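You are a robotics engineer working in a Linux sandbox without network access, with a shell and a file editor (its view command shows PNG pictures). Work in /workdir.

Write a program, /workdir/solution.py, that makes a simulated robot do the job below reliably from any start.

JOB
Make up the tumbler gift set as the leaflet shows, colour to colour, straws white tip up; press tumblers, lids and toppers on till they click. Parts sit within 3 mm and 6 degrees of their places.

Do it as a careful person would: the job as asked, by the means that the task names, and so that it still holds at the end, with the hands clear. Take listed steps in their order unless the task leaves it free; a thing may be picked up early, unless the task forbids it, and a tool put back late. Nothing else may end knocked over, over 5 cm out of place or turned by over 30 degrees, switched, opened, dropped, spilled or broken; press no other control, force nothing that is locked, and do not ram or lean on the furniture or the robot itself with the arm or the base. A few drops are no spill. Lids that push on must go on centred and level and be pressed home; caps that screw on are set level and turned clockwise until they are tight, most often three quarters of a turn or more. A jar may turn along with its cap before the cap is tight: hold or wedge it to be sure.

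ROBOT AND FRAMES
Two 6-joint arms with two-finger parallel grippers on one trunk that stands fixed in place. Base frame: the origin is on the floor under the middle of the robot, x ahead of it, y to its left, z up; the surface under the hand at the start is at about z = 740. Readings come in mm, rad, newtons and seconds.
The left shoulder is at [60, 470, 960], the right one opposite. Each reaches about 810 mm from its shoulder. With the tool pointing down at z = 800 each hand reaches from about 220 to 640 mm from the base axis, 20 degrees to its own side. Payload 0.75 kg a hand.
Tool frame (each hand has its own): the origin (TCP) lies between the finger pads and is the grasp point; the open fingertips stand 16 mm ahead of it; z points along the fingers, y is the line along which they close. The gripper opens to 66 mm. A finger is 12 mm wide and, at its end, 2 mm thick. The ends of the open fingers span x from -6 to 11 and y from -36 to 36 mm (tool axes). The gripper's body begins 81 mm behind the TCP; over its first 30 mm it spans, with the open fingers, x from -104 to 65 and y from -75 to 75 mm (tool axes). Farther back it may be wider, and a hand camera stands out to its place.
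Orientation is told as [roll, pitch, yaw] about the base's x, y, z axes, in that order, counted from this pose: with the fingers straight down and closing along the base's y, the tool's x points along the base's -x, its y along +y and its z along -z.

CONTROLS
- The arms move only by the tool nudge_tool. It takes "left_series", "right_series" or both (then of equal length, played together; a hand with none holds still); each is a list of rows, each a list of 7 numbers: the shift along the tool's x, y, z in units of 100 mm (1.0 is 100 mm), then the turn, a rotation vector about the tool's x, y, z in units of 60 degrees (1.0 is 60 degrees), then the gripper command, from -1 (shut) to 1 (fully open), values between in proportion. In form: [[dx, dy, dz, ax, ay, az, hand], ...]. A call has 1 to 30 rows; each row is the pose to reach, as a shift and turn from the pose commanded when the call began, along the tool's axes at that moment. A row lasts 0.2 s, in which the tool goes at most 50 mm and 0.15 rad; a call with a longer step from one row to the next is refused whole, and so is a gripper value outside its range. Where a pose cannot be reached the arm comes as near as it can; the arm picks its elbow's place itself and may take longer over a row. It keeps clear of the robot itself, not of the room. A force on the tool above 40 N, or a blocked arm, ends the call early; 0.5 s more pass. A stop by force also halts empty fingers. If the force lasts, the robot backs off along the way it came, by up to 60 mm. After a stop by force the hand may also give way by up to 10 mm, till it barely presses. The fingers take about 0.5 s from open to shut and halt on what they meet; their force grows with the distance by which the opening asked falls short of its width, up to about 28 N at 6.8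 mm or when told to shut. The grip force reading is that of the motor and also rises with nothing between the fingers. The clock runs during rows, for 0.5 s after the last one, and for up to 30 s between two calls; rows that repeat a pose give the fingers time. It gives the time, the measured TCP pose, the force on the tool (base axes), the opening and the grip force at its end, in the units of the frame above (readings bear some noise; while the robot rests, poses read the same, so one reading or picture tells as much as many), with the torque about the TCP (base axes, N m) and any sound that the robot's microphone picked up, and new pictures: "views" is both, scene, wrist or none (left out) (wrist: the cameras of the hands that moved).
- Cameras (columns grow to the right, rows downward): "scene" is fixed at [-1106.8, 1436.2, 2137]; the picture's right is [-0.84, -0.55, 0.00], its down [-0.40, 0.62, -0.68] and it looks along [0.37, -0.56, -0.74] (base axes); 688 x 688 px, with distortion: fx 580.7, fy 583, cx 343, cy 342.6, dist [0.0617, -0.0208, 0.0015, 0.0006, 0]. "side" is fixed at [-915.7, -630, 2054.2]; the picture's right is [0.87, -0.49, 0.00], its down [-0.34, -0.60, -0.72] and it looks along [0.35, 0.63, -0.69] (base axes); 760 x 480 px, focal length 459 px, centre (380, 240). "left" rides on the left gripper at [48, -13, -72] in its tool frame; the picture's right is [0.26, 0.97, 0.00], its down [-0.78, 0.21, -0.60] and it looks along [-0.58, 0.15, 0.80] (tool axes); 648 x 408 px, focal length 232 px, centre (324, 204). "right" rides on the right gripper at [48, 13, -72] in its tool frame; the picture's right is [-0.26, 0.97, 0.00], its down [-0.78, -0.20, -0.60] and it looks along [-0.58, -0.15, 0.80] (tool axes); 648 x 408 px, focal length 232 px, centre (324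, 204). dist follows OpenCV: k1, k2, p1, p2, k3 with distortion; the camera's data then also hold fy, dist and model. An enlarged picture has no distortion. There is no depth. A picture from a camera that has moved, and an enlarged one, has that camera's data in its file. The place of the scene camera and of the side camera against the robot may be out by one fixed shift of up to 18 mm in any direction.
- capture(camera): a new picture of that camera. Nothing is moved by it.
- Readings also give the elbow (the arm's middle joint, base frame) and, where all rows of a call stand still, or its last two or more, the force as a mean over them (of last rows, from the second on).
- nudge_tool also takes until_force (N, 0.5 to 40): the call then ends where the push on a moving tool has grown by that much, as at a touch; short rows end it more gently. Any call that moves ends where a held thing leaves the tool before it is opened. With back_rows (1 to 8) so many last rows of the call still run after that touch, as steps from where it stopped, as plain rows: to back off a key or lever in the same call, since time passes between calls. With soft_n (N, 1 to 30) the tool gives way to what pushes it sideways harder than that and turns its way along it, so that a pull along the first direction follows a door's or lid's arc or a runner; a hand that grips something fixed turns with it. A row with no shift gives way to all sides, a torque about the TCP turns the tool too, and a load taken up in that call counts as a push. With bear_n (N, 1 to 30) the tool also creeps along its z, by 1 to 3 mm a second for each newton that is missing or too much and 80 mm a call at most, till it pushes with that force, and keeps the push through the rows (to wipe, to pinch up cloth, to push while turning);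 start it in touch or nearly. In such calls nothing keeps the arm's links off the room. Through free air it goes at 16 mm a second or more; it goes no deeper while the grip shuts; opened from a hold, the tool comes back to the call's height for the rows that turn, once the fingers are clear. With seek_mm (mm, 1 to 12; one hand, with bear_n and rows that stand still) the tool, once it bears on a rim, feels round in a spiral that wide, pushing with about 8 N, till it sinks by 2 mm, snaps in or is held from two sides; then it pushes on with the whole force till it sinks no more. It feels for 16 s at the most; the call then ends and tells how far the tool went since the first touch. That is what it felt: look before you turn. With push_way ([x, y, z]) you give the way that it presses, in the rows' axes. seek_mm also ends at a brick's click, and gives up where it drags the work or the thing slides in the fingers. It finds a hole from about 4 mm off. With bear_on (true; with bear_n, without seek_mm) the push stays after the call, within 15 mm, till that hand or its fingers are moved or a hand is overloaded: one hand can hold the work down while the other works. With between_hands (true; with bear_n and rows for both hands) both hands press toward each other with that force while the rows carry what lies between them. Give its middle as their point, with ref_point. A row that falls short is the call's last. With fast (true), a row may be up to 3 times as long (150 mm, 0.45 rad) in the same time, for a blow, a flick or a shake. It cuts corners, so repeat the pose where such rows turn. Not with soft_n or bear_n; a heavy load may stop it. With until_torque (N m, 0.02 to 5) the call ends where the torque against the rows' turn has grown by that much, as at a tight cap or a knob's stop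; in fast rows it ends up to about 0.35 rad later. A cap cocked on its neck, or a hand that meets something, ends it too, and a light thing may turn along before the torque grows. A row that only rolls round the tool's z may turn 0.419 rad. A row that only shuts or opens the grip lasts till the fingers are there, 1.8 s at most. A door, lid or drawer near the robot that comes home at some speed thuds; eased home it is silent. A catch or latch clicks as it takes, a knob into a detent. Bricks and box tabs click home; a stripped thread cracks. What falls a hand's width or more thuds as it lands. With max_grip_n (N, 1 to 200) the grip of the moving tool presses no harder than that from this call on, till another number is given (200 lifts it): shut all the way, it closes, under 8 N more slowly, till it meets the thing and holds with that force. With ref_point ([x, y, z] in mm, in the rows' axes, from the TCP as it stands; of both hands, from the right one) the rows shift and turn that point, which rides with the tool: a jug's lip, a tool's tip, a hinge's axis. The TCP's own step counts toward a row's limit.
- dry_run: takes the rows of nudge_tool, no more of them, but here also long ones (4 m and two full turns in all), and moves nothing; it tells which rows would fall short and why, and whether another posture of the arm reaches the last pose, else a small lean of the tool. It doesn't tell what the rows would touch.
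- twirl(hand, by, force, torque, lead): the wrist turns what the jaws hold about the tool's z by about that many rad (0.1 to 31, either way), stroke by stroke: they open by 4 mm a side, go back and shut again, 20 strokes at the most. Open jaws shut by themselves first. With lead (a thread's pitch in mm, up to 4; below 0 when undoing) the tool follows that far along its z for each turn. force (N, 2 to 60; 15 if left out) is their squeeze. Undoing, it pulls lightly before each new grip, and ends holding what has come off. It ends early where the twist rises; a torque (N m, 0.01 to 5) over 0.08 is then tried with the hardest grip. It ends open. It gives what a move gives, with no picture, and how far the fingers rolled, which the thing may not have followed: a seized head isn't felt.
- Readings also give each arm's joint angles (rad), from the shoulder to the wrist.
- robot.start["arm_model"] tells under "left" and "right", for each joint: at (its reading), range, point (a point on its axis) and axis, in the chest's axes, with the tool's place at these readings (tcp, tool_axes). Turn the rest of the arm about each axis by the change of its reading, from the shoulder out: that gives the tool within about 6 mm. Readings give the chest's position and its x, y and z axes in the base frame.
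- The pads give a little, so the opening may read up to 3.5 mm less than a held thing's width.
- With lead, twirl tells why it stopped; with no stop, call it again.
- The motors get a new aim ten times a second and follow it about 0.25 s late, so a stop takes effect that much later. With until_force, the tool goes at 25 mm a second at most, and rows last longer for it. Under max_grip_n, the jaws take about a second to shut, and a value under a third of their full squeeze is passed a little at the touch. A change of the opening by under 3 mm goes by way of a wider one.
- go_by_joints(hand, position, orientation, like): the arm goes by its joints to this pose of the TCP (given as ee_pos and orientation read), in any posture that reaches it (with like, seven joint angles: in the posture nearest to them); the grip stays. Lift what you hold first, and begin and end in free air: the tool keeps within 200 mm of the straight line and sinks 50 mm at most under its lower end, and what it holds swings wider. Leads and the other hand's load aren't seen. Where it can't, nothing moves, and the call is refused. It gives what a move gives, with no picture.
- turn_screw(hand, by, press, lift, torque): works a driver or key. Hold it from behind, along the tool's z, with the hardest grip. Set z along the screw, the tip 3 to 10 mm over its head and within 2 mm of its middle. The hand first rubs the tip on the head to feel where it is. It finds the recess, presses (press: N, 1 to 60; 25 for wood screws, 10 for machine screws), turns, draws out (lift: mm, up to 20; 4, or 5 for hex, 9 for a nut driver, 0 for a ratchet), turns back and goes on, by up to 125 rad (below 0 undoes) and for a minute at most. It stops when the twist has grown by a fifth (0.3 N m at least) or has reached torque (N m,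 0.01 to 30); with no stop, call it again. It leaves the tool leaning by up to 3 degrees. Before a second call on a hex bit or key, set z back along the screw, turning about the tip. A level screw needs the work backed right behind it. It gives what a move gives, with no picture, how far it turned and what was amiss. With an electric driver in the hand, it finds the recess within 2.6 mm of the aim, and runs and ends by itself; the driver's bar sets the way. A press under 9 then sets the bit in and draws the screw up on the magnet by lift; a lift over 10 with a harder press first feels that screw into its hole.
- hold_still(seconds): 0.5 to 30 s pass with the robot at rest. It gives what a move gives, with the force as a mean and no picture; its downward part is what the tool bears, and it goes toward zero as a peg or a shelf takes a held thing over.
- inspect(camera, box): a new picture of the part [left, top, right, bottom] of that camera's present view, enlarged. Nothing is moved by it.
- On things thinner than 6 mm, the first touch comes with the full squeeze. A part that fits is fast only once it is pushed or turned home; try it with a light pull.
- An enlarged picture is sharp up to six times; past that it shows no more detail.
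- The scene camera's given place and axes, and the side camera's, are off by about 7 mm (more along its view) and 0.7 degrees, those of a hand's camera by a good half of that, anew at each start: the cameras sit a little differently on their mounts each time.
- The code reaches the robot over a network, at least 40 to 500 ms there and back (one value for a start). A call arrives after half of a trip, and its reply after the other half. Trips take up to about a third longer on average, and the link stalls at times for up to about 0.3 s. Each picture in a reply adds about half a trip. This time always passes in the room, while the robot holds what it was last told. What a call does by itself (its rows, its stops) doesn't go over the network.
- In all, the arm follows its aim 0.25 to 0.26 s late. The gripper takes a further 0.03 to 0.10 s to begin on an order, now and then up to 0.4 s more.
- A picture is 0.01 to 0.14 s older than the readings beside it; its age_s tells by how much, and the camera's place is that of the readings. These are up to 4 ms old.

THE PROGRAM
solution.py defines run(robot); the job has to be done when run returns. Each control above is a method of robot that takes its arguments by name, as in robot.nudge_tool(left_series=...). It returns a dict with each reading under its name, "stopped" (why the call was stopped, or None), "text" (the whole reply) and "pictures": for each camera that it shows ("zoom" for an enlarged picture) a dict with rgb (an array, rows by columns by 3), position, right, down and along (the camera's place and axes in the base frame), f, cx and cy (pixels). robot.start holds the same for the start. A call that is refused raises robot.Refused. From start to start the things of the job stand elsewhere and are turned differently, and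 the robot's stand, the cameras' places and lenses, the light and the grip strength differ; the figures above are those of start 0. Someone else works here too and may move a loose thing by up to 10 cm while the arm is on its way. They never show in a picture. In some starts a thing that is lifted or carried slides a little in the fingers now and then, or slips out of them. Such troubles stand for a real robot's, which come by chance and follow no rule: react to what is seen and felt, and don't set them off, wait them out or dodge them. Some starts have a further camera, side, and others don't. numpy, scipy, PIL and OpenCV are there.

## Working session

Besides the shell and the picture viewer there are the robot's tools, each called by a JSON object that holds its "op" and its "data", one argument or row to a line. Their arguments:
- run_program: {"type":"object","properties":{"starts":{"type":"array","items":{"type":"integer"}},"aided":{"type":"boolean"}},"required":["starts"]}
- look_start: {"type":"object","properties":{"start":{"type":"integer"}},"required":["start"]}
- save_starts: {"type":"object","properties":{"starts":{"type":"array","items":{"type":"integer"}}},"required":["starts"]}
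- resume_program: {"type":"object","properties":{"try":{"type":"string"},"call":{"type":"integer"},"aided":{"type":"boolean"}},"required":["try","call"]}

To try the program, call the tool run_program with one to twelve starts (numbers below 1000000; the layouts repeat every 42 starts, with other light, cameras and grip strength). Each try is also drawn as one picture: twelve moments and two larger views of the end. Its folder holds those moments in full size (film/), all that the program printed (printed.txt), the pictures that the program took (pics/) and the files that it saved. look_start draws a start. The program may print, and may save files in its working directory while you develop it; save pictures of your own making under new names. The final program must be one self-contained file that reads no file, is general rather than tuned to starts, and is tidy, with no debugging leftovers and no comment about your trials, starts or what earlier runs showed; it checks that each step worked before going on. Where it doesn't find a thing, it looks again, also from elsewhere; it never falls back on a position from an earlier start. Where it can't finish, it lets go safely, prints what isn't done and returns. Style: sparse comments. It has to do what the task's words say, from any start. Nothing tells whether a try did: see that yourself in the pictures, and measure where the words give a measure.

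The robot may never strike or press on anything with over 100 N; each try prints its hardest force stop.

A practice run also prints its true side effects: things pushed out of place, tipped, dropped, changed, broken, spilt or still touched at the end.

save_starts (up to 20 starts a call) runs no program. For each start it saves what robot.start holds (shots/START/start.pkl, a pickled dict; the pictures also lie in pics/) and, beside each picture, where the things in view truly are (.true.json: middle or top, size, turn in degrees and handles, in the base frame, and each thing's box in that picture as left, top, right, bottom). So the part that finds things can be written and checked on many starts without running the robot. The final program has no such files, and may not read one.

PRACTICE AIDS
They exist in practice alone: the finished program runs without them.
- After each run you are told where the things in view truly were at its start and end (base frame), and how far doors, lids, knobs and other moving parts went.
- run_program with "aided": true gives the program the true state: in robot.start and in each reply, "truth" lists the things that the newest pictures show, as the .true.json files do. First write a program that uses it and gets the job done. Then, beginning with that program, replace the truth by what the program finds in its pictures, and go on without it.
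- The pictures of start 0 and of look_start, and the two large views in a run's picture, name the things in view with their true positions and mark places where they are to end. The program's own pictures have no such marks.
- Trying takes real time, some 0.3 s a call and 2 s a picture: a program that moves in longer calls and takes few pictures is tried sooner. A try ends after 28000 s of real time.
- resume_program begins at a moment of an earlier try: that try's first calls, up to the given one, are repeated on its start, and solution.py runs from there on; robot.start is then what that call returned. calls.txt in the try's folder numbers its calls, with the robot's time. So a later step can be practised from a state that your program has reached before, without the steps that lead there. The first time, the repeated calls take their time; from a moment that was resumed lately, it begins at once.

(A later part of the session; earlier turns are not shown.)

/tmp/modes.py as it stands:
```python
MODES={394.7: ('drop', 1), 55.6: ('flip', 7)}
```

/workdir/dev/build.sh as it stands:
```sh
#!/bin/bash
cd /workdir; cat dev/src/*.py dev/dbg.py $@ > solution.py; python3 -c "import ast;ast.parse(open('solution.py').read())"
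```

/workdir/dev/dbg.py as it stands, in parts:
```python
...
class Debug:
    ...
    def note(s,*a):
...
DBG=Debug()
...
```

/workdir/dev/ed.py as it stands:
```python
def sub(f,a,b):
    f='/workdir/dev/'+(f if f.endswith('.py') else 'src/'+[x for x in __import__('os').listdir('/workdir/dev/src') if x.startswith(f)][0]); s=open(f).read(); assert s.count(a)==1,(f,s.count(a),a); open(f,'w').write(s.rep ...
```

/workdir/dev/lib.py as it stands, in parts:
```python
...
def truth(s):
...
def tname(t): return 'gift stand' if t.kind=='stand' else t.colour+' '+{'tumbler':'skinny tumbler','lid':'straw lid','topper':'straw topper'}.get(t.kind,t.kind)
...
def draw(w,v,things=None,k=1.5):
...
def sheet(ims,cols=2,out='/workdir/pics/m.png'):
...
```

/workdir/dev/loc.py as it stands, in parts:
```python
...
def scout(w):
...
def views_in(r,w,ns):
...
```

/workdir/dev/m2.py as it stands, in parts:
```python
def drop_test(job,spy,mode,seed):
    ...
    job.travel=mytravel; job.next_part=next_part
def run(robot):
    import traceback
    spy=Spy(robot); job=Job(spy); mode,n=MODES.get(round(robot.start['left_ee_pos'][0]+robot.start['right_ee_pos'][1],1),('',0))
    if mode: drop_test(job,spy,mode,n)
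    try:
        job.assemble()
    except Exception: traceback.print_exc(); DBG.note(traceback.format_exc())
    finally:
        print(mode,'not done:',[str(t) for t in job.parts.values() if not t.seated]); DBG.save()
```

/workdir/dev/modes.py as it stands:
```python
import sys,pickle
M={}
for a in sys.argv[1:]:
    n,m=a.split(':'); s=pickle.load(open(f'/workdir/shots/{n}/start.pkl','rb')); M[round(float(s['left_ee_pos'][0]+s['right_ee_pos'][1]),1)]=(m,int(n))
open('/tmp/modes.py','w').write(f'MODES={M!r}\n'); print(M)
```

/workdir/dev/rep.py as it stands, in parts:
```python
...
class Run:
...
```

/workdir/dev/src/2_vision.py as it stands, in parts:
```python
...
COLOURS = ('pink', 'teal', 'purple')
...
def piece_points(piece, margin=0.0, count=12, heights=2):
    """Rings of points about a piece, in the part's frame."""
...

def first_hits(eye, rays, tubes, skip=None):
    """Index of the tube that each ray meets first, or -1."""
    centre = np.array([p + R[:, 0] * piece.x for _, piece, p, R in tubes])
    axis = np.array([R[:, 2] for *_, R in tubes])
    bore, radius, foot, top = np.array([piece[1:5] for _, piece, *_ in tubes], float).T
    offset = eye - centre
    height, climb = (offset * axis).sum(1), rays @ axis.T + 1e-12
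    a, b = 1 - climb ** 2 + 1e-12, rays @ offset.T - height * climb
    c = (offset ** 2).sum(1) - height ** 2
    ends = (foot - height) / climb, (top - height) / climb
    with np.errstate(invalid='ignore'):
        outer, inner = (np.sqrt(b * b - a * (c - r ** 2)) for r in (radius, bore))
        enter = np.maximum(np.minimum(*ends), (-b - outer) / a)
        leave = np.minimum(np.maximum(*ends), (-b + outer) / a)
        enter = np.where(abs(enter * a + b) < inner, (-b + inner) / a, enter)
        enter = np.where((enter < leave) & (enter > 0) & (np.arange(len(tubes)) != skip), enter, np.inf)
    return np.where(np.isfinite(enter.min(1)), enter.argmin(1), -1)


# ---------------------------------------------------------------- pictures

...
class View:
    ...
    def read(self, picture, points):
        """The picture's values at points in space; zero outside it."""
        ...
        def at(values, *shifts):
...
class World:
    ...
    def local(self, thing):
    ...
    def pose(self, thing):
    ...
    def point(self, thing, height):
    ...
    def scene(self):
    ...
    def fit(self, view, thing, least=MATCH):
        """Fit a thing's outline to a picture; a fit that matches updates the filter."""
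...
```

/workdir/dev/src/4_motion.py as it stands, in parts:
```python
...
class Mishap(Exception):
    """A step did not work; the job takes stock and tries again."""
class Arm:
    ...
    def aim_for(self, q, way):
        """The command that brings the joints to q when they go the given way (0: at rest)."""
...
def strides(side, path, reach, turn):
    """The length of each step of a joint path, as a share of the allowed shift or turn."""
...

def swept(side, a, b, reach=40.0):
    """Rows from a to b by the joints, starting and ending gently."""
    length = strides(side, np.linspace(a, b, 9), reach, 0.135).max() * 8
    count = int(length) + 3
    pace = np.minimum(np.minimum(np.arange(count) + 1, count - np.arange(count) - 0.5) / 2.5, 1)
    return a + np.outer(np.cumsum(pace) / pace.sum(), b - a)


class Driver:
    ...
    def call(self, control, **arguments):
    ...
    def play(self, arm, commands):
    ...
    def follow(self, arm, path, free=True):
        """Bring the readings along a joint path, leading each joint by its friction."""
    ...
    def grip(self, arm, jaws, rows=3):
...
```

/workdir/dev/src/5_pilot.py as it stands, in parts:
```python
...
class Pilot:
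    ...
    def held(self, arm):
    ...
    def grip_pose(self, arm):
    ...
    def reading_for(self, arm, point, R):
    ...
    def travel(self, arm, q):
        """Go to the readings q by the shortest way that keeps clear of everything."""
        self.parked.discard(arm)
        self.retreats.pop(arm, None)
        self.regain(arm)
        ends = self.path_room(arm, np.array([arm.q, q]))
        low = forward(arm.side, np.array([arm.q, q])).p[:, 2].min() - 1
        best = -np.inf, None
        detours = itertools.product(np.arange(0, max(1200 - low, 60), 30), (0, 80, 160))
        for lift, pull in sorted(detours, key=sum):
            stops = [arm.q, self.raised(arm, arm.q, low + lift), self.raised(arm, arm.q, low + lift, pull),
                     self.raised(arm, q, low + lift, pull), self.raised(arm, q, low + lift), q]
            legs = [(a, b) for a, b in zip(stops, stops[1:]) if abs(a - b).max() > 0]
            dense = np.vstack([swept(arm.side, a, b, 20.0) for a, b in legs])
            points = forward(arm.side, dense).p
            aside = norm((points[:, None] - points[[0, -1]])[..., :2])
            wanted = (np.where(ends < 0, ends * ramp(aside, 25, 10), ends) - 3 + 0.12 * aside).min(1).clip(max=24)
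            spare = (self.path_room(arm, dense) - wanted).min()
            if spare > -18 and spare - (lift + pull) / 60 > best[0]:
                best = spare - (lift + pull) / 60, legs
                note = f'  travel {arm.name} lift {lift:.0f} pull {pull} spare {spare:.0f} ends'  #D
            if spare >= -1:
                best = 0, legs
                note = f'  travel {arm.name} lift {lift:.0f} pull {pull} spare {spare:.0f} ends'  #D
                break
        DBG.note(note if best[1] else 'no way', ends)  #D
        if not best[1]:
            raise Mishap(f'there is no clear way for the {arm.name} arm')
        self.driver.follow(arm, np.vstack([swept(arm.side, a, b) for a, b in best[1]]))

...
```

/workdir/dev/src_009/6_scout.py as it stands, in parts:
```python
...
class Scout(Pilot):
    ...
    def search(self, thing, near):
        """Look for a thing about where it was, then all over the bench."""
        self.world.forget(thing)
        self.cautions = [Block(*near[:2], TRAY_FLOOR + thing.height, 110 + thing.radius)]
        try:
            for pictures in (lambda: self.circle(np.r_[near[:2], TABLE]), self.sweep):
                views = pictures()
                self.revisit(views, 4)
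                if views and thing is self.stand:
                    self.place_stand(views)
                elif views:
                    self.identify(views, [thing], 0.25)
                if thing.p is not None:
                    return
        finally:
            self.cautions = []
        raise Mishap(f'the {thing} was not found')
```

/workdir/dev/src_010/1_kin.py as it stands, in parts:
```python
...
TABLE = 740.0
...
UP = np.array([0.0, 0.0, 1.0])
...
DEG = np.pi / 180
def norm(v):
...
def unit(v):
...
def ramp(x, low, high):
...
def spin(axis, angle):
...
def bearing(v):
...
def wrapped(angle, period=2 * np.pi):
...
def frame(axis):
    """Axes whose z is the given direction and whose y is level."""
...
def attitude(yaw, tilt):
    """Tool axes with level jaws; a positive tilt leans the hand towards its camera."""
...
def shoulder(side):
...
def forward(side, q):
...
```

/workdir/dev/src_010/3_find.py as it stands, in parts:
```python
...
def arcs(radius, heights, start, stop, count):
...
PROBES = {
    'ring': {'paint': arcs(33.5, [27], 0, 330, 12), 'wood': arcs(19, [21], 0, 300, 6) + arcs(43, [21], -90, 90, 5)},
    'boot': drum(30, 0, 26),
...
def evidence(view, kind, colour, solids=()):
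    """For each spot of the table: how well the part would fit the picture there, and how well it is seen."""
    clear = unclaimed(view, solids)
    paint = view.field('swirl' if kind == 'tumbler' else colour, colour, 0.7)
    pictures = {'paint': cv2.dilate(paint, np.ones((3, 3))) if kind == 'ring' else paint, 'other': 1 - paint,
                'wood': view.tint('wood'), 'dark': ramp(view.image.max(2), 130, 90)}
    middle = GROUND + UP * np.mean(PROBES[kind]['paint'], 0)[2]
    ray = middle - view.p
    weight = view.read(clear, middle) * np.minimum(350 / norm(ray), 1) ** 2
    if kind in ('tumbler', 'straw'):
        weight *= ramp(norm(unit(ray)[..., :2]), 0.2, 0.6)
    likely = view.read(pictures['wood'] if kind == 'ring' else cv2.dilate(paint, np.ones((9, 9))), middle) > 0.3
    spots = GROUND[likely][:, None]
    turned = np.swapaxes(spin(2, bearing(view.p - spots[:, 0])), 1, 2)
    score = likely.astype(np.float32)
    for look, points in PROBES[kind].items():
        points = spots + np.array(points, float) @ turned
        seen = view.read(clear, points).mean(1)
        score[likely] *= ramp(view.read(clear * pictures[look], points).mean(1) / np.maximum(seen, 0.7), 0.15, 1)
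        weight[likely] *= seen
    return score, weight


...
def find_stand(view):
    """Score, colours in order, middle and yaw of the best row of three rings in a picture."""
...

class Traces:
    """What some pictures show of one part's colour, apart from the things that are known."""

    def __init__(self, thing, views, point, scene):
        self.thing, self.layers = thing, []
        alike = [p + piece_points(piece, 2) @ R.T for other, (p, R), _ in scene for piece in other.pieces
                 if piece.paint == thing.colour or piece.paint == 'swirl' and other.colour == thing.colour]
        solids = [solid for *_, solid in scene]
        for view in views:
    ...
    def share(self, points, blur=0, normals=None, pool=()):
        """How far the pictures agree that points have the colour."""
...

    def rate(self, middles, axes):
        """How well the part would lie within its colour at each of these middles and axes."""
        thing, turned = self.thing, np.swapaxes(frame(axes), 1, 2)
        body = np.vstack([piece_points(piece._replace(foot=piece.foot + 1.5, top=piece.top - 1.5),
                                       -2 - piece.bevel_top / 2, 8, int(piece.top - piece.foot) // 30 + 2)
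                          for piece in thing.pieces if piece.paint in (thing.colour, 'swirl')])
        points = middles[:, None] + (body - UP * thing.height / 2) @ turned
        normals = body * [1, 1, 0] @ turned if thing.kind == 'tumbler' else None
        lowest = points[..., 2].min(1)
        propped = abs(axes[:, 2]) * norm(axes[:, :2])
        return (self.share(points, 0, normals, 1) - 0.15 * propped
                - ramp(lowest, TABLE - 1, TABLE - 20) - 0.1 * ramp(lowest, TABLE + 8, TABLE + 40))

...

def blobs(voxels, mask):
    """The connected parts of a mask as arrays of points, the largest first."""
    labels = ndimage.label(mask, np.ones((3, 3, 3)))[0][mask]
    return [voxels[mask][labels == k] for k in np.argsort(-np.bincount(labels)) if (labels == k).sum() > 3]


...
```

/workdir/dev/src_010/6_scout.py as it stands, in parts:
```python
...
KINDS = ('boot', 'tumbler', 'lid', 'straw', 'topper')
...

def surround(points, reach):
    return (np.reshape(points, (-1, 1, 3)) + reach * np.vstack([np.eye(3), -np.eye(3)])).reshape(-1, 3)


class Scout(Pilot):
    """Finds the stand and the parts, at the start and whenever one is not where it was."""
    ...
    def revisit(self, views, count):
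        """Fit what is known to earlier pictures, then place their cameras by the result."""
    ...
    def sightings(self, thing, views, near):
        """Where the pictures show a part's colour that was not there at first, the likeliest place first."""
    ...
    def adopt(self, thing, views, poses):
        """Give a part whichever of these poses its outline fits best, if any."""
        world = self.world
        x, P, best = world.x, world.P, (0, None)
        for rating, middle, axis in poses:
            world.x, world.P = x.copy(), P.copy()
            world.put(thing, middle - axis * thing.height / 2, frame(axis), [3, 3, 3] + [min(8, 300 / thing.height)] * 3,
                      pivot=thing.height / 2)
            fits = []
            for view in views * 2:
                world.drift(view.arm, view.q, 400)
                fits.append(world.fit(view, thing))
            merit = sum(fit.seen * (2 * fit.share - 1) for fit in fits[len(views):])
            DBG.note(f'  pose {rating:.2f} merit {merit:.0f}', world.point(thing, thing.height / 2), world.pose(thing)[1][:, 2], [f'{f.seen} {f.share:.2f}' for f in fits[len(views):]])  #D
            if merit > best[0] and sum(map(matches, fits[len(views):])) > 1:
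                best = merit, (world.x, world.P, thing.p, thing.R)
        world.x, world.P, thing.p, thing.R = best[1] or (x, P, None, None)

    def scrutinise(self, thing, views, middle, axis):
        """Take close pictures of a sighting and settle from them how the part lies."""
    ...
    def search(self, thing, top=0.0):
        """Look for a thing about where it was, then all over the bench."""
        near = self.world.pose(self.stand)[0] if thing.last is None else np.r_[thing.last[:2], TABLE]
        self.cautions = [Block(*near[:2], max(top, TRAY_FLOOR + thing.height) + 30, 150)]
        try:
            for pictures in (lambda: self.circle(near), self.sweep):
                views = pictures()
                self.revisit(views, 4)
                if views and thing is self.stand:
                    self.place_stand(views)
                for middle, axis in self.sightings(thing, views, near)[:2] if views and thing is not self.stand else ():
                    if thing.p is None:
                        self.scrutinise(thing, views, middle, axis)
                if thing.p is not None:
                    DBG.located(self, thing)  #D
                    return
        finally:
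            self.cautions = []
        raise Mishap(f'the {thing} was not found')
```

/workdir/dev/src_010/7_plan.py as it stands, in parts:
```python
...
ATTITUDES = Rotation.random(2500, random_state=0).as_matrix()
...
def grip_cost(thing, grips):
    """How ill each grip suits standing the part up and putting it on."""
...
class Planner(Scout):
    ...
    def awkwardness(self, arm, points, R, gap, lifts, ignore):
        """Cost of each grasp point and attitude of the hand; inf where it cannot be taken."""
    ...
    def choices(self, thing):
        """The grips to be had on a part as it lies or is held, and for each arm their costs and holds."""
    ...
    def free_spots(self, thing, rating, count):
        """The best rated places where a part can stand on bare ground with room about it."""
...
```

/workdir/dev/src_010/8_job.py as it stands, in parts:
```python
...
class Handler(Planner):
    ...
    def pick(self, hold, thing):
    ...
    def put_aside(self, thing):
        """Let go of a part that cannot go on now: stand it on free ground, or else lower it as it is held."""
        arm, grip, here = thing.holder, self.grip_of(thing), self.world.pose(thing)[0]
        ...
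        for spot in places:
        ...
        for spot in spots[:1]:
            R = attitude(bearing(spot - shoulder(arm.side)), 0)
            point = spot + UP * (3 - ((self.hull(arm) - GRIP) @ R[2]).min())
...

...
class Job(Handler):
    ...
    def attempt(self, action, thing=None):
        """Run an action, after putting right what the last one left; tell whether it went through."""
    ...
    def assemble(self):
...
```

```bash
cd /workdir; python3 - <<'EOF'
s=open('dev/src/3_find.py').read()
a=s.index('    def rate(self, middles, axes):'); b=s.index('def blobs(')
s=s[:a]+'''    def rays(self, blob):
        """Origins and directions of lines of sight through the patches of colour that lie over a blob."""
        origins, rays, reach = [], [], self.thing.height + self.thing.radius
        for view, paint, _ in self.layers:
            patches = ndimage.label(ndimage.binary_dilation(paint > 0.5, iterations=2))[0] * (paint > 0.5)
            touched = np.unique(view.read(patches, surround(blob, self.thing.radius / 2)))
            rows, columns = np.nonzero(np.isin(patches, touched[touched > 0]))
            sight = unit(np.c_[(np.c_[columns, rows] - view.centre) / view.f, np.ones(len(rows))]) @ view.R.T
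            sight = sight[norm(np.cross(blob.mean(0) - view.p, sight)) < reach]
            rays += list(np.random.default_rng(0).permutation(sight)[:min(len(sight) // 4, 70)])
            origins += [view.p] * (len(rays) - len(origins))
        return np.reshape(origins, (-1, 3)), np.reshape(rays, (-1, 3))

    def rate(self, middles, axes, origins, rays):
        """How well the part would lie within its colour, and cover it, at each of these middles and axes."""
        thing, turned = self.thing, np.swapaxes(frame(axes), 1, 2)
        pieces = [piece for piece in thing.pieces if piece.paint in (thing.colour, 'swirl')]
        body = np.vstack([piece_points(piece._replace(foot=piece.foot + 1.5, top=piece.top - 1.5),
                                       -2 - piece.bevel_top / 2, 8, int(piece.top - piece.foot) // 20 + 2)
                          for piece in pieces])
        feet = middles - axes * thing.height / 2
        points = feet[:, None] + body @ turned
        inside = self.share(points, 0, body * [1, 1, 0] @ turned if thing.kind == 'tumbler' else None, 1)
        covered = np.any([np.isfinite(entries(origins - feet[:, None], rays, axes[:, None], 0, piece.radius + 1.5,
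                                              piece.foot - 1, piece.top + 1)) for piece in pieces], 0)
        lowest = points[..., 2].min(1)
        return (inside * (0.3 + 0.7 * covered.sum(1) / max(len(rays), 1))
                - 0.05 * abs(axes[:, 2]) * norm(axes[:, :2]) - ramp(lowest, TABLE - 3, TABLE - 25))

    def poses(self, blob):
        """Ratings, middles and axes of the part within a blob of points, for each way that it may lie."""
        chance, found, size = np.random.default_rng(0), [], self.thing.height
        longest, sights = np.linalg.svd(blob - blob.mean(0), full_matrices=False)[2][0], self.rays(blob)
        for facing in np.vstack([UP, -UP, longest, -longest, spin(2, np.arange(6) * np.pi / 3)[..., 0]]):
            middles = (blob.mean(0) + blob[chance.integers(len(blob), size=10)]) / 2
            axes = np.tile(facing, (10, 1))
            for noise in 0.7 ** np.arange(8):
                shifts, turns = chance.normal(size=(2, 10, 16, 3)) * noise * (np.arange(16) > 0)[:, None]
                slides = axes[:, None] * chance.normal(size=(10, 16, 1)) * noise * size / 8
                middles = (middles[:, None] + 6 * shifts + slides).reshape(-1, 3)
                axes = unit(axes[:, None] + turns * min(0.2, 20 / size)).reshape(-1, 3)
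                ratings = self.rate(middles, axes, *sights) - (axes @ facing < 0.7)
                best = np.argsort(-ratings)[:10]
                middles, axes = middles[best], axes[best]
            found.append((ratings.max(), middles.mean(0), unit(axes.mean(0))))
        found.sort(key=lambda pose: -pose[0])
        return [pose for i, pose in enumerate(found) if pose[0] > found[0][0] - 0.1
                and all(pose[2] @ earlier[2] < 0.94 for earlier in found[:i])]


'''+s[b:]
s=s.replace('''class Traces:''','''def surround(points, reach):
    return (np.reshape(points, (-1, 1, 3)) + reach * np.vstack([np.eye(3), -np.eye(3)])).reshape(-1, 3)


class Traces:''')
open('dev/src/3_find.py','w').write(s)
exec(open('/workdir/dev/ed.py').read())
sub('6','''def surround(points, reach):
    return (np.reshape(points, (-1, 1, 3)) + reach * np.vstack([np.eye(3), -np.eye(3)])).reshape(-1, 3)


''','')
s=open('dev/src/1_kin.py').read()+open('dev/src/2_vision.py').read()
f=[x for x in ('1_kin','2_vision') if 'def first_hits' in open(f'dev/src/{x}.py').read()][0]; s=open(f'dev/src/{f}.py').read()
a=s.index('def first_hits'); b=s.index('# ---------------------------------------------------------------- pictures')
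s=s[:a]+'''def entries(offset, rays, axis, bore, radius, foot, top):
    """How far rays go before they enter tubes, from origins at `offset` from the tubes; inf where they miss."""
    height, climb = (offset * axis).sum(-1), (rays * axis).sum(-1) + 1e-12
    a, b = 1 - climb ** 2 + 1e-12, (rays * offset).sum(-1) - height * climb
    c = (offset ** 2).sum(-1) - height ** 2
    ends = (foot - height) / climb, (top - height) / climb
    with np.errstate(invalid='ignore'):
        outer, inner = (np.sqrt(b * b - a * (c - r ** 2)) for r in (radius, bore))
        enter = np.maximum(np.minimum(*ends), (-b - outer) / a)
        leave = np.minimum(np.maximum(*ends), (-b + outer) / a)
        enter = np.where(abs(enter * a + b) < inner, (-b + inner) / a, enter)
        return np.where((enter < leave) & (enter > 0), enter, np.inf)


def first_hits(eye, rays, tubes, skip=None):
    """Index of the tube that each ray meets first, or -1."""
    centre = np.array([p + R[:, 0] * piece.x for _, piece, p, R in tubes])
    axis = np.array([R[:, 2] for *_, R in tubes])
    enter = entries(eye - centre, rays[:, None], axis, *np.array([piece[1:5] for _, piece, *_ in tubes], float).T)
    enter[:, np.arange(len(tubes)) == skip] = np.inf
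    return np.where(np.isfinite(enter.min(1)), enter.argmin(1), -1)


'''+s[b:]
open(f'dev/src/{f}.py','w').write(s)
EOF
cat > dev/lt.py <<'EOF'
# lt.py [case numbers]: offline search test on recorded pictures
import sys,os; _b=sys.argv; sys.argv=['y']
exec(open('/workdir/dev/loc.py').read())
CASES=[('010_1','tumbler:pink',(118,125),(128,132),None),('010_1','tumbler:pink',(196,203),(206,210),None),('010_1','straw:purple',(550,557),(560,567),(.53,.84,-.12)),
('010_7','boot:pink',(64,71),(74,78),None),('010_7','boot:pink',(64,71),(81,85),None),('010_7','tumbler:purple',(362,369),(372,379),(.88,-.32,.35)),('010_7','tumbler:purple',(446,453),(518,525),(.88,-.32,.35)),
('010_0','tumbler:pink',(223,227),(229,233),(0,0,1)),('010_0','tumbler:pink',(287,291),(293,297),(0,0,1)),('010_1','boot:teal',(360,364),(366,370),(0,0,1)),('010_1','boot:teal',(376,380),(382,386),(0,0,1)),
('010_1','lid:purple',(485,492),(495,502),(0,0,1)),('010_1','boot:pink',(62,66),(68,72),(0,0,1))]
if os.path.exists('/workdir/dev/cases.py'): exec(open('/workdir/dev/cases.py').read())
RUNS={}
def load(i):
    name,kc,wide,close,axis=CASES[i]; kind,col=kc.split(':')
    if name not in RUNS:
        RUNS.clear(); r=Run(name); sv=[n for n in sorted(r.looks) if not pickle.loads(r.looks[n])['want']][:20]; first=[n for n in sorted(r.looks) if pickle.loads(r.looks[n])['want']][0]
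        w0,_,_=r.at(first); V0=views_in(r,w0,sv); scout(w0).revisit(V0,0); RUNS[name]=r,w0,V0,w0.scene()
    r,w0,V0,sc=RUNS[name]; rg=lambda a:[n for n in sorted(r.looks) if a[0]<=n<=a[1]]
    w,_,_=r.at(wide[0]); s=scout(w); t=s.parts[kind,col]; s.first_views=V0; s.first_scene=[(w.things[w0.things.index(a)],b,c) for a,b,c in sc]
    a=r.truth(close[1])[tname(t)]; t.p=t.holder=None; t.last=np.array(a['centre'],float)
    return s,t,views_in(r,w,rg(wide)),views_in(r,w,rg(close)),a
if _b[0].endswith('lt.py'):
  ims=[]
  for i in [int(x) for x in _b[1:] if x.isdigit()] or range(len(CASES)):
    s,t,V,C,a=load(i); w=s.world; print('CASE',i,*CASES[i][:2],'TRUE',a['centre'],'tilt',a['tilt'],CASES[i][4] or ''); t0=time.time()
    if 'q' in _b: DBG.note=lambda *a:None
    s.revisit(V,4); S=s.sightings(t,V,t.last)
    for m,ax in S[:2]:
        s.circle=lambda *a,**k:C; s.scrutinise(t,V,m,ax)
        if t.p is not None: break
    if t.p is None: print('   -> NOT FOUND')
    else: R=w.pose(t)[1]; print('   ->',w.point(t,t.height/2)-a['centre'],R[:,2],'tilt %.0f'%(np.arccos(R[2,2])/DEG),'t %.0f'%(time.time()-t0))
    if 'v' in _b: ims+=[cv2.resize(draw(w,v,[t] if t.p is not None else [s.stand],1),(486,306)) for v in C[:3]]
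  if ims: sheet(ims,3)
EOF
export OMP_NUM_THREADS=1 OPENBLAS_NUM_THREADS=1; python3 dev/lt.py 2>&1 | sed 's/  */ /g' | cut -c1-170
```

```text
CASE 0 010_1 tumbler:pink TRUE [543.0, 342.0, 796.0] tilt 90 
[0] sightings 0.51 [541.2 339. 794.1] [ 0.2 1. -0. ] 0.39 [560.8 409.8 768.6] [ 0.3 1. -0. ]
[0] pose 0.74 merit 149 [542.3 338.8 796.3] [-0.1 -1. -0. ] ['130 0.71', '133 0.63', '240 0.62']
[0] pose 0.74 merit 356 [542.5 339. 795.2] [0.1 1. 0. ] ['230 0.91', '139 0.78', '135 0.84']
 -> [-0.5 -3. -0.8] [0.1 1. 0. ] tilt 90 t 9
CASE 1 010_1 tumbler:pink TRUE [543.0, 342.0, 796.0] tilt 90 
[0] sightings 0.54 [541.6 338.6 793.5] [ 0.2 1. -0. ] 0.37 [557.9 414.7 770.2] [ 0.5 0.9 -0.1]
[0] pose 0.75 merit 346 [540.9 339.1 795.5] [0.1 1. 0. ] ['228 0.89', '136 0.80', '136 0.82']
[0] pose 0.75 merit 137 [540.1 338.3 797.4] [-0.1 -1. -0. ] ['129 0.72', '136 0.61', '240 0.60']
 -> [-2.1 -2.9 -0.5] [0.1 1. 0. ] tilt 90 t 8
CASE 2 010_1 straw:purple TRUE [408.0, 53.0, 755.0] tilt 97 (0.53, 0.84, -0.12)
[0] sightings 0.19 [632.8 472. 882.4] [ 0.1 -1. 0.2] 0.85 [403.4 48.5 755.1] [ 0.5 0.8 -0.1] 0.26 [688.7 140. 790.5] [-1. -0.2 0.2]
[0] pose 0.92 merit 324 [403.8 49.3 755.4] [ 0.5 0.8 -0.1] ['106 0.94', '114 0.85', '96 0.92', '94 0.87']
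[0] pose 0.91 merit 142 [393. 32.4 758. ] [-0.5 -0.8 0.1] ['92 0.77', '102 0.74', '102 0.68', '110 0.54']
 -> [-4.2 -3.7 0.4] [ 0.5 0.8 -0.1] tilt 98 t 10
CASE 3 010_7 boot:pink TRUE [396.0, 307.0, 774.0] tilt 52 
[0] sightings 0.46 [ 504.6 -503. 926.1] [1. 0.1 0. ] 0.80 [394.4 303.7 772.4] [ 0.7 0.3 -0.6] 0.40 [769.3 592.8 806.4] [-0.3 0.4 0.9] -0.02 [ 740.4 -241.8 773.5] [-0.4 0.
[0] pose 0.87 merit 132 [394.5 304.6 774.3] [ 0.7 0.3 -0.6] ['100 0.83', '102 0.98', '36 0.06']
[0] pose 0.87 merit 149 [394.8 304.7 774. ] [-0.7 -0.3 0.6] ['100 0.92', '102 0.98', '35 0.03']
[0] pose 0.84 merit -66 [395.6 306. 773.2] [ 0.4 -0. -0.9] ['88 0.30', '102 0.49', '30 0.03']
[0] pose 0.84 merit -93 [394.5 303.5 771.3] [ 0.8 0.6 -0.1] ['98 0.44', '102 0.25', '29 0.00']
[0] pose 0.84 merit -90 [397.5 305.3 769.8] [-0.4 -0.2 0.9] ['84 0.38', '100 0.23', '28 0.21']
[0] pose 0.78 merit -160 [399.7 304. 766.7] [ 0. -1. -0.1] ['75 0.15', '100 0.13', '33 0.00']
[0] pose 0.78 merit -150 [397.2 303.5 768.8] [0.1 1. 0.1] ['77 0.18', '90 0.11', '31 0.00']
 -> [-1.2 -2.3 -0. ] [-0.7 -0.3 0.6] tilt 52 t 11
CASE 4 010_7 boot:pink TRUE [396.0, 307.0, 774.0] tilt 52 
[0] sightings 0.46 [ 504.6 -503. 926.1] [1. 0.1 0. ] 0.80 [394.4 303.7 772.4] [ 0.7 0.3 -0.6] 0.40 [769.3 592.8 806.4] [-0.3 0.4 0.9] -0.02 [ 740.4 -241.8 773.5] [-0.4 0.
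[0] pose 0.82 merit 0 [395.4 304. 771.8] [ 0.8 0.2 -0.6] ['0 0.00', '0 0.00', '0 0.00']
[0] pose 0.82 merit 0 [395.2 303.8 772.7] [-0.8 -0.3 0.6] ['0 0.00', '0 0.00', '0 0.00']
[0] pose 0.81 merit 0 [395.3 305. 770.1] [ 0.8 0.5 -0.2] ['0 0.00', '0 0.00', '0 0.00']
[0] pose 0.81 merit 0 [396. 305. 769.8] [-0.8 -0.6 0.1] ['0 0.00', '0 0.00', '0 0.00']
[0] pose 0.79 merit 0 [397.6 304.1 770. ] [ 0.1 0.3 -1. ] ['0 0.00', '0 0.00', '0 0.00']
[0] pose 0.77 merit 0 [399. 303.7 768.6] [0.2 1. 0. ] ['0 0.00', '0 0.00', '0 0.00']
[0] pose 0.76 merit 0 [399.7 303.9 767.5] [ 0.1 -1. -0. ] ['0 0.00', '0 0.00', '0 0.00']
[0] pose 0.28 merit -208 [ 502.8 -484.3 928.5] [-1. -0. -0.] ['63 0.00', '61 0.00', '96 0.06']
[0] pose 0.26 merit -267 [ 503.5 -505.3 925.7] [1. 0. 0.] ['70 0.00', '103 0.00', '98 0.02']
[0] pose 0.20 merit -259 [ 505.3 -505.8 925.7] [-0.9 0.4 0. ] ['71 0.00', '104 0.00', '98 0.07']
 -> NOT FOUND
CASE 5 010_7 tumbler:purple TRUE [468.0, 217.0, 790.0] tilt 70 (0.88, -0.32, 0.35)
[0] sightings 0.68 [468.8 213.3 788.3] [ 0.9 -0.3 0.4] 0.17 [730.2 478.7 822. ] [ 0.6 0.7 -0.3] 0.04 [757.2 538.8 788.3] [-0.5 0.9 -0.1]
[0] pose 0.80 merit 349 [467.2 213.5 789.8] [ 0.9 -0.3 0.4] ['172 0.85', '123 0.81', '138 0.80', '140 0.75']
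[0] pose 0.80 merit 159 [466.8 213.3 789.3] [-0.9 0.3 -0.4] ['139 0.74', '214 0.54', '138 0.70', '134 0.57']
 -> [-0.8 -3.5 -0.2] [ 0.9 -0.3 0.4] tilt 69 t 11
CASE 6 010_7 tumbler:purple TRUE [468.0, 217.0, 790.0] tilt 70 (0.88, -0.32, 0.35)
[0] sightings 0.16 [725.4 475.3 826.3] [ 0.6 0.7 -0.3] 0.68 [468.1 213.3 789.1] [ 0.9 -0.3 0.4]
[0] pose 0.80 merit 230 [467.1 213.5 789.3] [-0.9 0.3 -0.4] ['128 0.83', '79 0.90', '134 0.72', '117 0.60']
[0] pose 0.80 merit 350 [467.2 213.4 789.9] [ 0.9 -0.3 0.4] ['208 0.76', '86 0.90', '132 0.89', '158 0.73']
 -> [-0.8 -3.6 -0.1] [ 0.9 -0.3 0.4] tilt 69 t 10
CASE 7 010_0 tumbler:pink TRUE [618.0, 534.0, 805.0] tilt 0 (0, 0, 1)
[0] sightings 0.20 [ 527.9 -508.9 903. ] [ 0.1 -1. 0.1] 0.07 [650.8 203.4 834.8] [ 0.3 -0.8 -0.5] 0.58 [609. 536.5 808.7] [ 0.1 0. -1. ] 0.02 [684.2 97.6 778.7] [0.4 0.9 
[0] pose 0.65 merit -329 [610.6 532.3 817.4] [-0.1 -0.1 1. ] ['234 0.10', '234 0.32', '233 0.38']
[0] pose 0.65 merit -213 [609.9 534.1 813.7] [ 0.1 0.1 -1. ] ['141 0.17', '140 0.13', '136 0.44']
 -> NOT FOUND
CASE 8 010_0 tumbler:pink TRUE [618.0, 534.0, 805.0] tilt 0 (0, 0, 1)
[0] sightings 0.21 [ 524.3 -383. 926.2] [-0.1 1. -0. ] 0.10 [651.3 177.8 803. ] [ 0.5 -0.7 -0.5] 0.57 [610.9 532.1 814.9] [-0. -0.1 1. ]
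[0] pose 0.67 merit -216 [611. 535.2 810.6] [ 0. 0.1 -1. ] ['141 0.18', '143 0.10', '138 0.46']
[0] pose 0.67 merit -241 [610.1 532. 816.2] [-0. -0.2 1. ] ['234 0.13', '234 0.41', '233 0.44']
 -> NOT FOUND
CASE 9 010_1 boot:teal TRUE [535.0, 394.0, 757.0] tilt 0 (0, 0, 1)
[0] sightings 0.53 [533.5 391.6 755.8] [-0.1 -0.1 1. ]
[0] pose 0.58 merit 76 [533.8 390.2 756.9] [ 0. -0. 1.] ['100 0.71', '100 0.74', '104 0.43']
[0] pose 0.58 merit 72 [533.8 390.2 757.5] [-0. 0. -1.] ['100 0.71', '100 0.73', '104 0.42']
[0] pose 0.52 merit -202 [522.4 395.7 766. ] [ 0.9 -0.5 0.1] ['102 0.12', '102 0.27', '106 0.13']
[0] pose 0.52 merit -208 [522.6 395.7 766.1] [-0.9 0.5 -0.1] ['102 0.12', '102 0.26', '106 0.11']
 -> [-1.2 -3.8 -0.1] [ 0. -0. 1.] tilt 0 t 8
CASE 10 010_1 boot:teal TRUE [564.0, 396.0, 757.0] tilt 0 (0, 0, 1)
[0] sightings 0.85 [562.3 391.6 757.5] [ 0. -0. 1.]
[0] pose 0.92 merit 296 [562.8 392.2 757.7] [-0. 0. -1.] ['102 0.99', '100 0.98', '102 0.99']
[0] pose 0.92 merit 298 [562.8 392.2 757.1] [ 0. -0. 1.] ['102 1.00', '100 0.98', '102 0.99']
 -> [-1.2 -3.8 0.1] [ 0. -0. 1.] tilt 0 t 4
CASE 11 010_1 lid:purple TRUE [320.0, 147.0, 749.0] tilt 0 (0, 0, 1)
[0] sightings 0.34 [627. 495.5 870.3] [-0.3 -0.1 0.9] 0.89 [317.9 143.9 747.9] [-0. 0. 1.]
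[0] pose 0.94 merit 268 [317. 143.6 749.1] [0. 0. 1.] ['84 0.87', '86 0.95', '84 0.93', '84 0.83']
[0] pose 0.94 merit 158 [317. 143.7 757.5] [-0. -0. -1.] ['57 0.81', '59 0.93', '57 0.89', '57 0.74']
 -> [-3. -3.4 0.1] [0. 0. 1.] tilt 0 t 8
CASE 12 010_1 boot:pink TRUE [439.0, 462.0, 757.0] tilt 0 (0, 0, 1)
[0] sightings 0.46 [ 458.5 -263.8 928.5] [-1. -0.1 0. ] 0.85 [439.2 459.3 757.9] [ 0. 0. -1.]
[0] pose 0.92 merit 290 [439.1 459.2 757.1] [ 0. -0. 1.] ['102 0.99', '100 0.96', '102 0.98']
[0] pose 0.92 merit 292 [439.1 459.2 757.6] [-0. 0. -1.] ['102 1.00', '100 0.97', '102 0.97']
 -> [ 0.1 -2.8 0.6] [-0. 0. -1.] tilt 180 t 6
```

```bash
cd /workdir; cat > /tmp/e.py <<'EOF'
exec(open('/workdir/dev/ed.py').read())
sub('3','''        return [pose for i, pose in enumerate(found) if pose[0] > found[0][0] - 0.1
                and all(pose[2] @ earlier[2] < 0.94 for earlier in found[:i])]
''','''        found = [pose for i, pose in enumerate(found) if pose[0] > found[0][0] - 0.1
                 and all(pose[2] @ earlier[2] < 0.94 for earlier in found[:i])][:5]
        for rating, middle, axis in found[:]:
            rest = np.r_[middle[:2], TABLE + 2 + (size / 2 if abs(axis[2]) > 0.7 else self.thing.radius)]
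            square = unit(axis * (UP if abs(axis[2]) > 0.7 else 1 - UP))
            if 3 < norm(rest - middle) + norm(square - axis) * size / 2 < 8 + size / 5:
                found.append((rating, rest, square))
        return found
''')
sub('3',"'wood': arcs(19, [21], 0, 300, 6) + arcs(43, [21], -90, 90, 5)}","'wood': arcs(43, [21], -105, 105, 8)}")
sub('3','''    likely = view.read(pictures['wood'] if kind == 'ring' else cv2.dilate(paint, np.ones((9, 9))), middle) > 0.3
''','''    likely = view.read(np.maximum(cv2.dilate(paint, np.ones((9, 9))), (kind == 'ring') * pictures['wood']), middle) > 0.3
''')
sub('5',"self.driver.follow(arm, np.vstack([swept(arm.side, a, b) for a, b in best[1]]))","pace = 0.7 if self.held(arm) else 1.0\n        self.driver.follow(arm, np.vstack([swept(arm.side, a, b, pace) for a, b in best[1]]))")
sub('5',"swept(arm.side, a, b, 20.0)","swept(arm.side, a, b, 0.5)")
sub('4','''def swept(side, a, b, reach=40.0):
    """Rows from a to b by the joints, starting and ending gently."""
    length = strides(side, np.linspace(a, b, 9), reach, 0.135).max() * 8
''','''def swept(side, a, b, speed):
    """Rows from a to b by the joints, starting and ending gently."""
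    length = strides(side, np.linspace(a, b, 9), 40 * speed, 0.135).max() * 8
''')
sub('8',"R = attitude(bearing(spot - shoulder(arm.side)), 0)","R = attitude(bearing(spot - shoulder(arm.side)), wrapped(grip.tilt[0], 90 * DEG))")
sub('6',"merit = sum(fit.seen * (2 * fit.share - 1) for fit in fits[len(views):])","merit = sum(fit.seen * max(2 * fit.share - 1, -0.3) for fit in fits[len(views):]) + 12 * axis[2]")
EOF
python3 /tmp/e.py; cat > dev/st.py <<'EOF'
# stand finder on all wide views
import sys,os; _b=sys.argv; sys.argv=['x']; __name__='x'; os.environ['OFFLINE']='1'
exec(open('/workdir/dev/rep.py').read())
for spec in _b[1:]:
    name,lo,hi=spec.split(':'); r=Run(name); out=[]
    for n in sorted(r.looks):
        if int(lo)<=n<=int(hi) and not pickle.loads(r.looks[n])['want']:
            w,v,_=r.at(n); sc,col,mid,yaw=find_stand(v); a=r.truth(n+60 if n<45 else n).get('gift stand')
            if sc>.15: out.append((round(float(sc),2),n,int(norm(mid[:2]-a['centre'][:2])),int(wrapped(yaw-a['yaw']*DEG,np.pi)/DEG),col[0][:2]))
    print(spec,sorted(out)[::-1][:7])
EOF
export OMP_NUM_THREADS=1 OPENBLAS_NUM_THREADS=1; python3 dev/st.py 010_7:570:582 010_7:0:45 010_0:0:45 010_0:760:775 010_23:0:45 010_23:500:900 010_1:0:45 009_11:426:471 & python3 dev/st.py  009_11:0:45 009_2:0:45 009_4:0:45 009_9:0:45 009_2:595:640 009_4:554:611; wait;  python3 dev/lt.py q 3 7 8 9 12 2>&1 | sed 's/  */ /g' | cut -c1-170
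```

```text
010_7:570:582 [(0.85, 572, 4, 0, 'pi'), (0.84, 580, 5, 0, 'pi'), (0.84, 574, 5, 0, 'pi'), (0.73, 582, 5, 0, 'pi'), (0.67, 576, 5, 0, 'pi'), (0.61, 578, 1, -2, 'pi')]
010_7:0:45 [(0.76, 7, 17, -3, 'pi'), (0.68, 15, 11, -2, 'pi'), (0.67, 5, 4, -2, 'pi'), (0.62, 26, 22, 0, 'pi'), (0.59, 28, 38, 0, 'pi'), (0.58, 38, 32, -2, 'pi'), (0.53, 36, 40, 0, 'pi')]
010_0:0:45 [(0.84, 17, 16, 0, 'pi'), (0.82, 9, 23, 0, 'pi'), (0.81, 13, 21, 0, 'pi'), (0.81, 7, 19, 0, 'pi'), (0.78, 28, 12, 0, 'pi'), (0.75, 15, 14, 0, 'pi'), (0.72, 26, 21, 0, 'pi')]
010_0:760:775 [(0.79, 769, 1, 0, 'pi'), (0.73, 767, 2, 0, 'pi')]
010_23:0:45 [(0.8, 15, 9, 0, 'pi'), (0.76, 17, 9, 0, 'pi'), (0.75, 36, 19, -1, 'pi'), (0.75, 5, 13, 1, 'pi'), (0.73, 26, 15, 0, 'pi'), (0.7, 9, 21, 0, 'pi'), (0.48, 38, 24, -2, 'pi')]
010_23:500:900 [(0.8, 574, 4, 1, 'pi'), (0.75, 572, 6, 0, 'pi'), (0.49, 577, 4, 1, 'pi')]
010_1:0:45 [(0.87, 9, 9, 0, 'pi'), (0.86, 17, 7, 0, 'pi'), (0.86, 11, 8, 0, 'pi'), (0.83, 13, 8, 0, 'pi'), (0.82, 15, 10, 0, 'pi'), (0.67, 28, 17, -4, 'pi'), (0.65, 23, 37, 0, 'pi')]
009_11:426:471 [(0.75, 430, 7, 0, 'pi'), (0.72, 455, 8, 0, 'pi'), (0.68, 457, 5, 0, 'pi'), (0.66, 434, 6, 0, 'pi'), (0.46, 465, 7, 0, 'pi'), (0.32, 428, 8, 0, 'pi')]
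009_11:0:45 [(0.81, 38, 3, -1, 'pi'), (0.79, 28, 2, 0, 'pi'), (0.74, 30, 6, 0, 'pi'), (0.73, 5, 5, -1, 'pi'), (0.7, 7, 7, 0, 'pi'), (0.65, 36, 8, 0, 'pi')]
009_2:0:45 [(0.78, 28, 15, 2, 'pi'), (0.52, 7, 33, 3, 'pi'), (0.25, 36, 11, 3, 'pi')]
009_4:0:45 [(0.83, 5, 14, 0, 'pi'), (0.77, 36, 25, 0, 'pi'), (0.76, 28, 19, -2, 'pi'), (0.72, 15, 14, 0, 'pi'), (0.67, 38, 32, -1, 'pi'), (0.66, 7, 20, 0, 'pi'), (0.36, 26, 22, 0, 'pi')]
009_9:0:45 [(0.77, 21, 18, 0, 'pi'), (0.77, 9, 15, -1, 'pi'), (0.75, 26, 11, 1, 'pi'), (0.74, 7, 5, -1, 'pi'), (0.7, 13, 14, -2, 'pi'), (0.6, 30, 16, 2, 'pi'), (0.59, 28, 5, 0, 'pi')]
009_2:595:640 [(0.76, 624, 10, 0, 'pi'), (0.75, 599, 11, -1, 'pi'), (0.7, 603, 9, -1, 'pi'), (0.49, 597, 12, -2, 'pi')]
009_4:554:611 [(0.8, 554, 2, 0, 'pi'), (0.79, 595, 3, 0, 'pi'), (0.72, 574, 2, -1, 'pi'), (0.56, 556, 2, 1, 'pi'), (0.39, 605, 2, 1, 'pi')]
CASE 3 010_7 boot:pink TRUE [396.0, 307.0, 774.0] tilt 52 
 -> [-1.2 -2.3 -0. ] [-0.7 -0.3 0.6] tilt 52 t 12
CASE 7 010_0 tumbler:pink TRUE [618.0, 534.0, 805.0] tilt 0 (0, 0, 1)
 -> [-6.1 1. 0.3] [-0. -0. 1.] tilt 0 t 12
CASE 8 010_0 tumbler:pink TRUE [618.0, 534.0, 805.0] tilt 0 (0, 0, 1)
 -> [-6.9 0.8 -0.1] [-0. -0. 1.] tilt 0 t 11
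CASE 9 010_1 boot:teal TRUE [535.0, 394.0, 757.0] tilt 0 (0, 0, 1)
 -> [-1.2 -3.8 -0.1] [ 0. -0. 1.] tilt 0 t 7
CASE 12 010_1 boot:pink TRUE [439.0, 462.0, 757.0] tilt 0 (0, 0, 1)
 -> [ 0.1 -2.8 -0.1] [ 0. -0. 1.] tilt 0 t 5
```

```bash
cd /workdir; cat > /tmp/e.py <<'EOF'
exec(open('/workdir/dev/ed.py').read())
sub('6','''                for middle, axis in self.sightings(thing, views, near)[:2] if views and thing is not self.stand else ():
                    if thing.p is None:
                        self.scrutinise(thing, views, middle, axis)
''','''                elif views:
                    for rank, (middle, axis) in enumerate(self.sightings(thing, views, near)[:2]):
                        thing.last = thing.last if rank else middle
                        if thing.p is None:
                            self.scrutinise(thing, views, middle, axis)
''')
sub('m2.py','''def run(robot):''','''def scatter(job,spy,seed):
    rng=np.random.default_rng(seed); job.attempt(job.survey); w=job.world; job.sweep=lambda:[]
    order=[(k,c) for c in rng.permutation(COLOURS) for k in rng.permutation(KINDS)]
    def one(t):
        grips,options=job.choices(t); arm=min(job.arms,key=lambda a:(options[a][0]+grip_cost(t,grips)).min()); c=options[arm][0]+grip_cost(t,grips)
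        if not np.isfinite(c.min()): return
        job.pick(options[arm][1][c.argmin()],t); done=False
        if t.kind in('boot','lid') and rng.random()<.7 or t.kind in ('topper','tumbler') and rng.random()<.3:
            spot=job.free_spots(t,lambda S:norm(S-[420,-arm.side*rng.uniform(100,400),740])/60,1)[0]; ax=(ATTITUDES@w.local(t)[1][:,2])[:,2]
            for lo,hh in itertools.product((-.8,-.55,-.3),(70,95,120,150)):
                R=ATTITUDES[ax<lo]; pt=spot+UP*(hh+30*(t.kind=='tumbler')); c=job.awkwardness(arm,pt,R,60,(0,),[t])
                if c.min()<14:
                    job.travel(arm,job.reading_for(arm,pt,R[c.argmin()])); DBG.note('dropped test flip',pt); job.driver.grip(arm,66,4); done=True; break
        if not done:
            p,R=job.grip_pose(arm); goal=np.r_[w.pose(job.stand)[0][:2]*.6+p[:2]*.4,p[2]+rng.uniform(20,170)]; follow=job.driver.follow
            def myfollow(a,path,free=True):
                k=max(4,int(len(path)*rng.uniform(.3,.95))); k=min(k,28); spy.open_last=3; DBG.note('dropped test',k,len(path),forward(a.side,path[k-3]).p); job.driver.play(a,a.aim_for(path[:k],0))
            job.driver.follow=myfollow
            try: job.travel(arm,job.reading_for(arm,goal,R))
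            finally: job.driver.follow=follow
        job.driver.grip(arm,0,4); job.driver.call('hold_still',seconds=2); raise Mishap('test drop')
    for k,c in order:
        t=job.parts[k,c]
        if len(DBG.log)>620: break
        if t.p is None: continue
        job.attempt(lambda:one(t),t); job.attempt(lambda:None,t)
        if t.p is None: job.attempt(lambda:job.search(t),t)
def run(robot):''')
sub('m2.py','''    if mode: drop_test(job,spy,mode,n)
    try:
        job.assemble()''','''    if mode in('drop','flip'): drop_test(job,spy,mode,n)
    try:
        scatter(job,spy,n) if mode=='scatter' else job.assemble()''')
EOF
python3 /tmp/e.py; cat dev/fake.py | head -50
```

```text
import os; os.environ["OFFLINE"]="1"
exec(open("/workdir/dev/lib.py").read())
exec(open('/workdir/dev/dbg.py').read())
class Fake:
    class Refused(Exception): pass
    def __init__(s,n):
        s.start=pickle.load(open(f'/workdir/shots/{n}/start.pkl','rb')); s.start['truth']=list(truth(n).values()); s.t=0; s.n=0
        s.q={h:np.array(s.start[h+'_joint angles'])[[0,1,3,4,5,6]] for h in('left','right')}; s.gap={'left':66,'right':66}; s.width=0
    def reply(s):
        o=dict(stopped=None,text='',time_s=s.t,pictures={}); s.n+=1
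        for h,sd in(('left',-1),('right',1)):
            q=s.q[h]+GIVE*gravity(sd,s.q[h]); c=forward(sd,q)
            o.update({h+'_ee_pos':c.p,h+'_orientation':Rotation.from_matrix(c.R@DOWN).as_euler('xyz'),h+'_joint angles':np.insert(q,2,0),h+'_finger_gap':s.gap[h],h+'_wrist_force':[0,0,0],h+'_torque':[0,0,0],h+'_gripper_force':0})
        return o
    def nudge_tool(s,**k):
        for h,sd in(('left',-1),('right',1)):
            if h+'_series' in k:
                r=np.array(k[h+'_series']); assert len(r)<=30 and np.isfinite(r).all(); c=forward(sd,s.q[h]); z=np.vstack([np.zeros(7),r])
                assert norm(np.diff(z[:,:3],axis=0)).max()<=.5; Rs=rotation(z[:,3:6]*60*DEG); assert norm(rotvec(np.swapaxes(Rs[:-1],1,2)@Rs[1:])).max()<=.15
                q=inverse(sd,c.p+r[:,:3]@c.R.T*100,c.R@Rs[1:]); assert np.isfinite(q).all()
                if q[:,4].min()<.15 or q[:,1].max()>1.22 or abs(q[:,[3,5]]).max()>3.05: print('LIMIT',q.min(0),q.max(0))
                s.q[h]=q[-1]; s.t+=.2*len(r)+.5; g=33*(r[-1,6]+1); s.gap[h]=g if g>1 else s.width
        return s.reply()
    def go_by_joints(s,hand,position,orientation,like): s.q[hand]=np.array(like)[[0,1,3,4,5,6]]; return s.reply()
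STICK[:]=0; STICK_PER_LOAD[:]=0

def blind(job,f,n):
    def look(arm,things,subjects=(),others=3):
        f.n+=1; f.t+=.3
        if things and things[-1].kind in HANDLING and things[-1].holder is not arm and (not things[-1].holder or len(things)==1): f.width=HANDLING[things[-1].kind].width
        return {t:Fit(50,1,0) for t in things}
    def survey():
        T=truth(n); w=job.world
        for arm in job.arms: job.driver.jump(arm, job.raised(arm, arm.q, CRUISE))
        job.terrain.bare[:]=True
        for t in [job.stand,*job.parts.values()]:
            w.put(t,*tpose(t,T),[.1]*6)
            if os.environ.get('FALL') and t.kind!='stand':
                rng=np.random.default_rng(n*100+t.slot.start); p=w.pose(t)[0]; a=spin(2,rng.uniform(0,7))[:,0]
                if t.kind in('boot','lid') or rng.random()<.15 and t.kind!='straw': w.put(t,p+UP*t.height,frame(-UP),[.1]*6)
                else:
                    sp=job.free_spots(t,lambda S:norm(S-[rng.uniform(300,600),rng.uniform(-250,400),740])/30,1)[0] if t.kind=='straw' else p
                    w.put(t,sp+UP*t.radius-a*t.height/2,frame(a),[.1]*6)
            if t.kind=='straw': w.put(job.sockets[t.colour],*tpose(t,T),[.1]*6)
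        if os.path.exists(f'/tmp/terrain{n}.pkl'): job.terrain=pickle.load(open(f'/tmp/terrain{n}.pkl','rb'))
        else:
            S=Terrain.SPOTS; c=np.mean([tpose(job.parts['straw',k],T)[0] for k in COLOURS],0); x=S[...,0]-c[0]-40; y=S[...,1]-c[1]-326
            h=np.where((x>150)&(x<290)&(abs(y)<200),np.clip(TABLE+(x-150)*4,0,TABLE+250),TABLE+2)
            for cy in(-250,270): h=np.where((abs(x+20)<150)&(abs(y-cy)<105)&((abs(x+20)>138)|(abs(y-cy)>93)),TABLE+8,h)
            h=np.where((x>30)&(y>440),TABLE+200,h); h=np.where((x>30)&(y<-500),TABLE+180,h); job.terrain=Terrain(h,h<TABLE+3)
```

```bash
cd /workdir; export OMP_NUM_THREADS=1 OPENBLAS_NUM_THREADS=1; python3 dev/fake.py 5 2>&1 | grep -v -e TEXT -e servo -e gap -e travel -e observe | tail -4; python3 dev/modes.py 2:scatter 5:scatter 12:scatter 17:scatter; dev/build.sh /tmp/modes.py dev/m2.py; python3 -m pyflakes solution.py 2>&1 | head
```

```text
[237] pink topper: left cost 0.0 tilt 10 yaw -70 h 16 axis z 1.00 None None
[243]   held cost 0.0 tilt 10 h 16 None None None
[252] home? pink topper aside 0.0 high 0.0 lean 0.0 True [ 0.   0.  13.5]
END 5 431 741 46 []
{33.0: ('scatter', 2), 205.6: ('scatter', 5), 349.9: ('scatter', 12), 130.9: ('scatter', 17)}
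python3.13: No module named pyflakes
```

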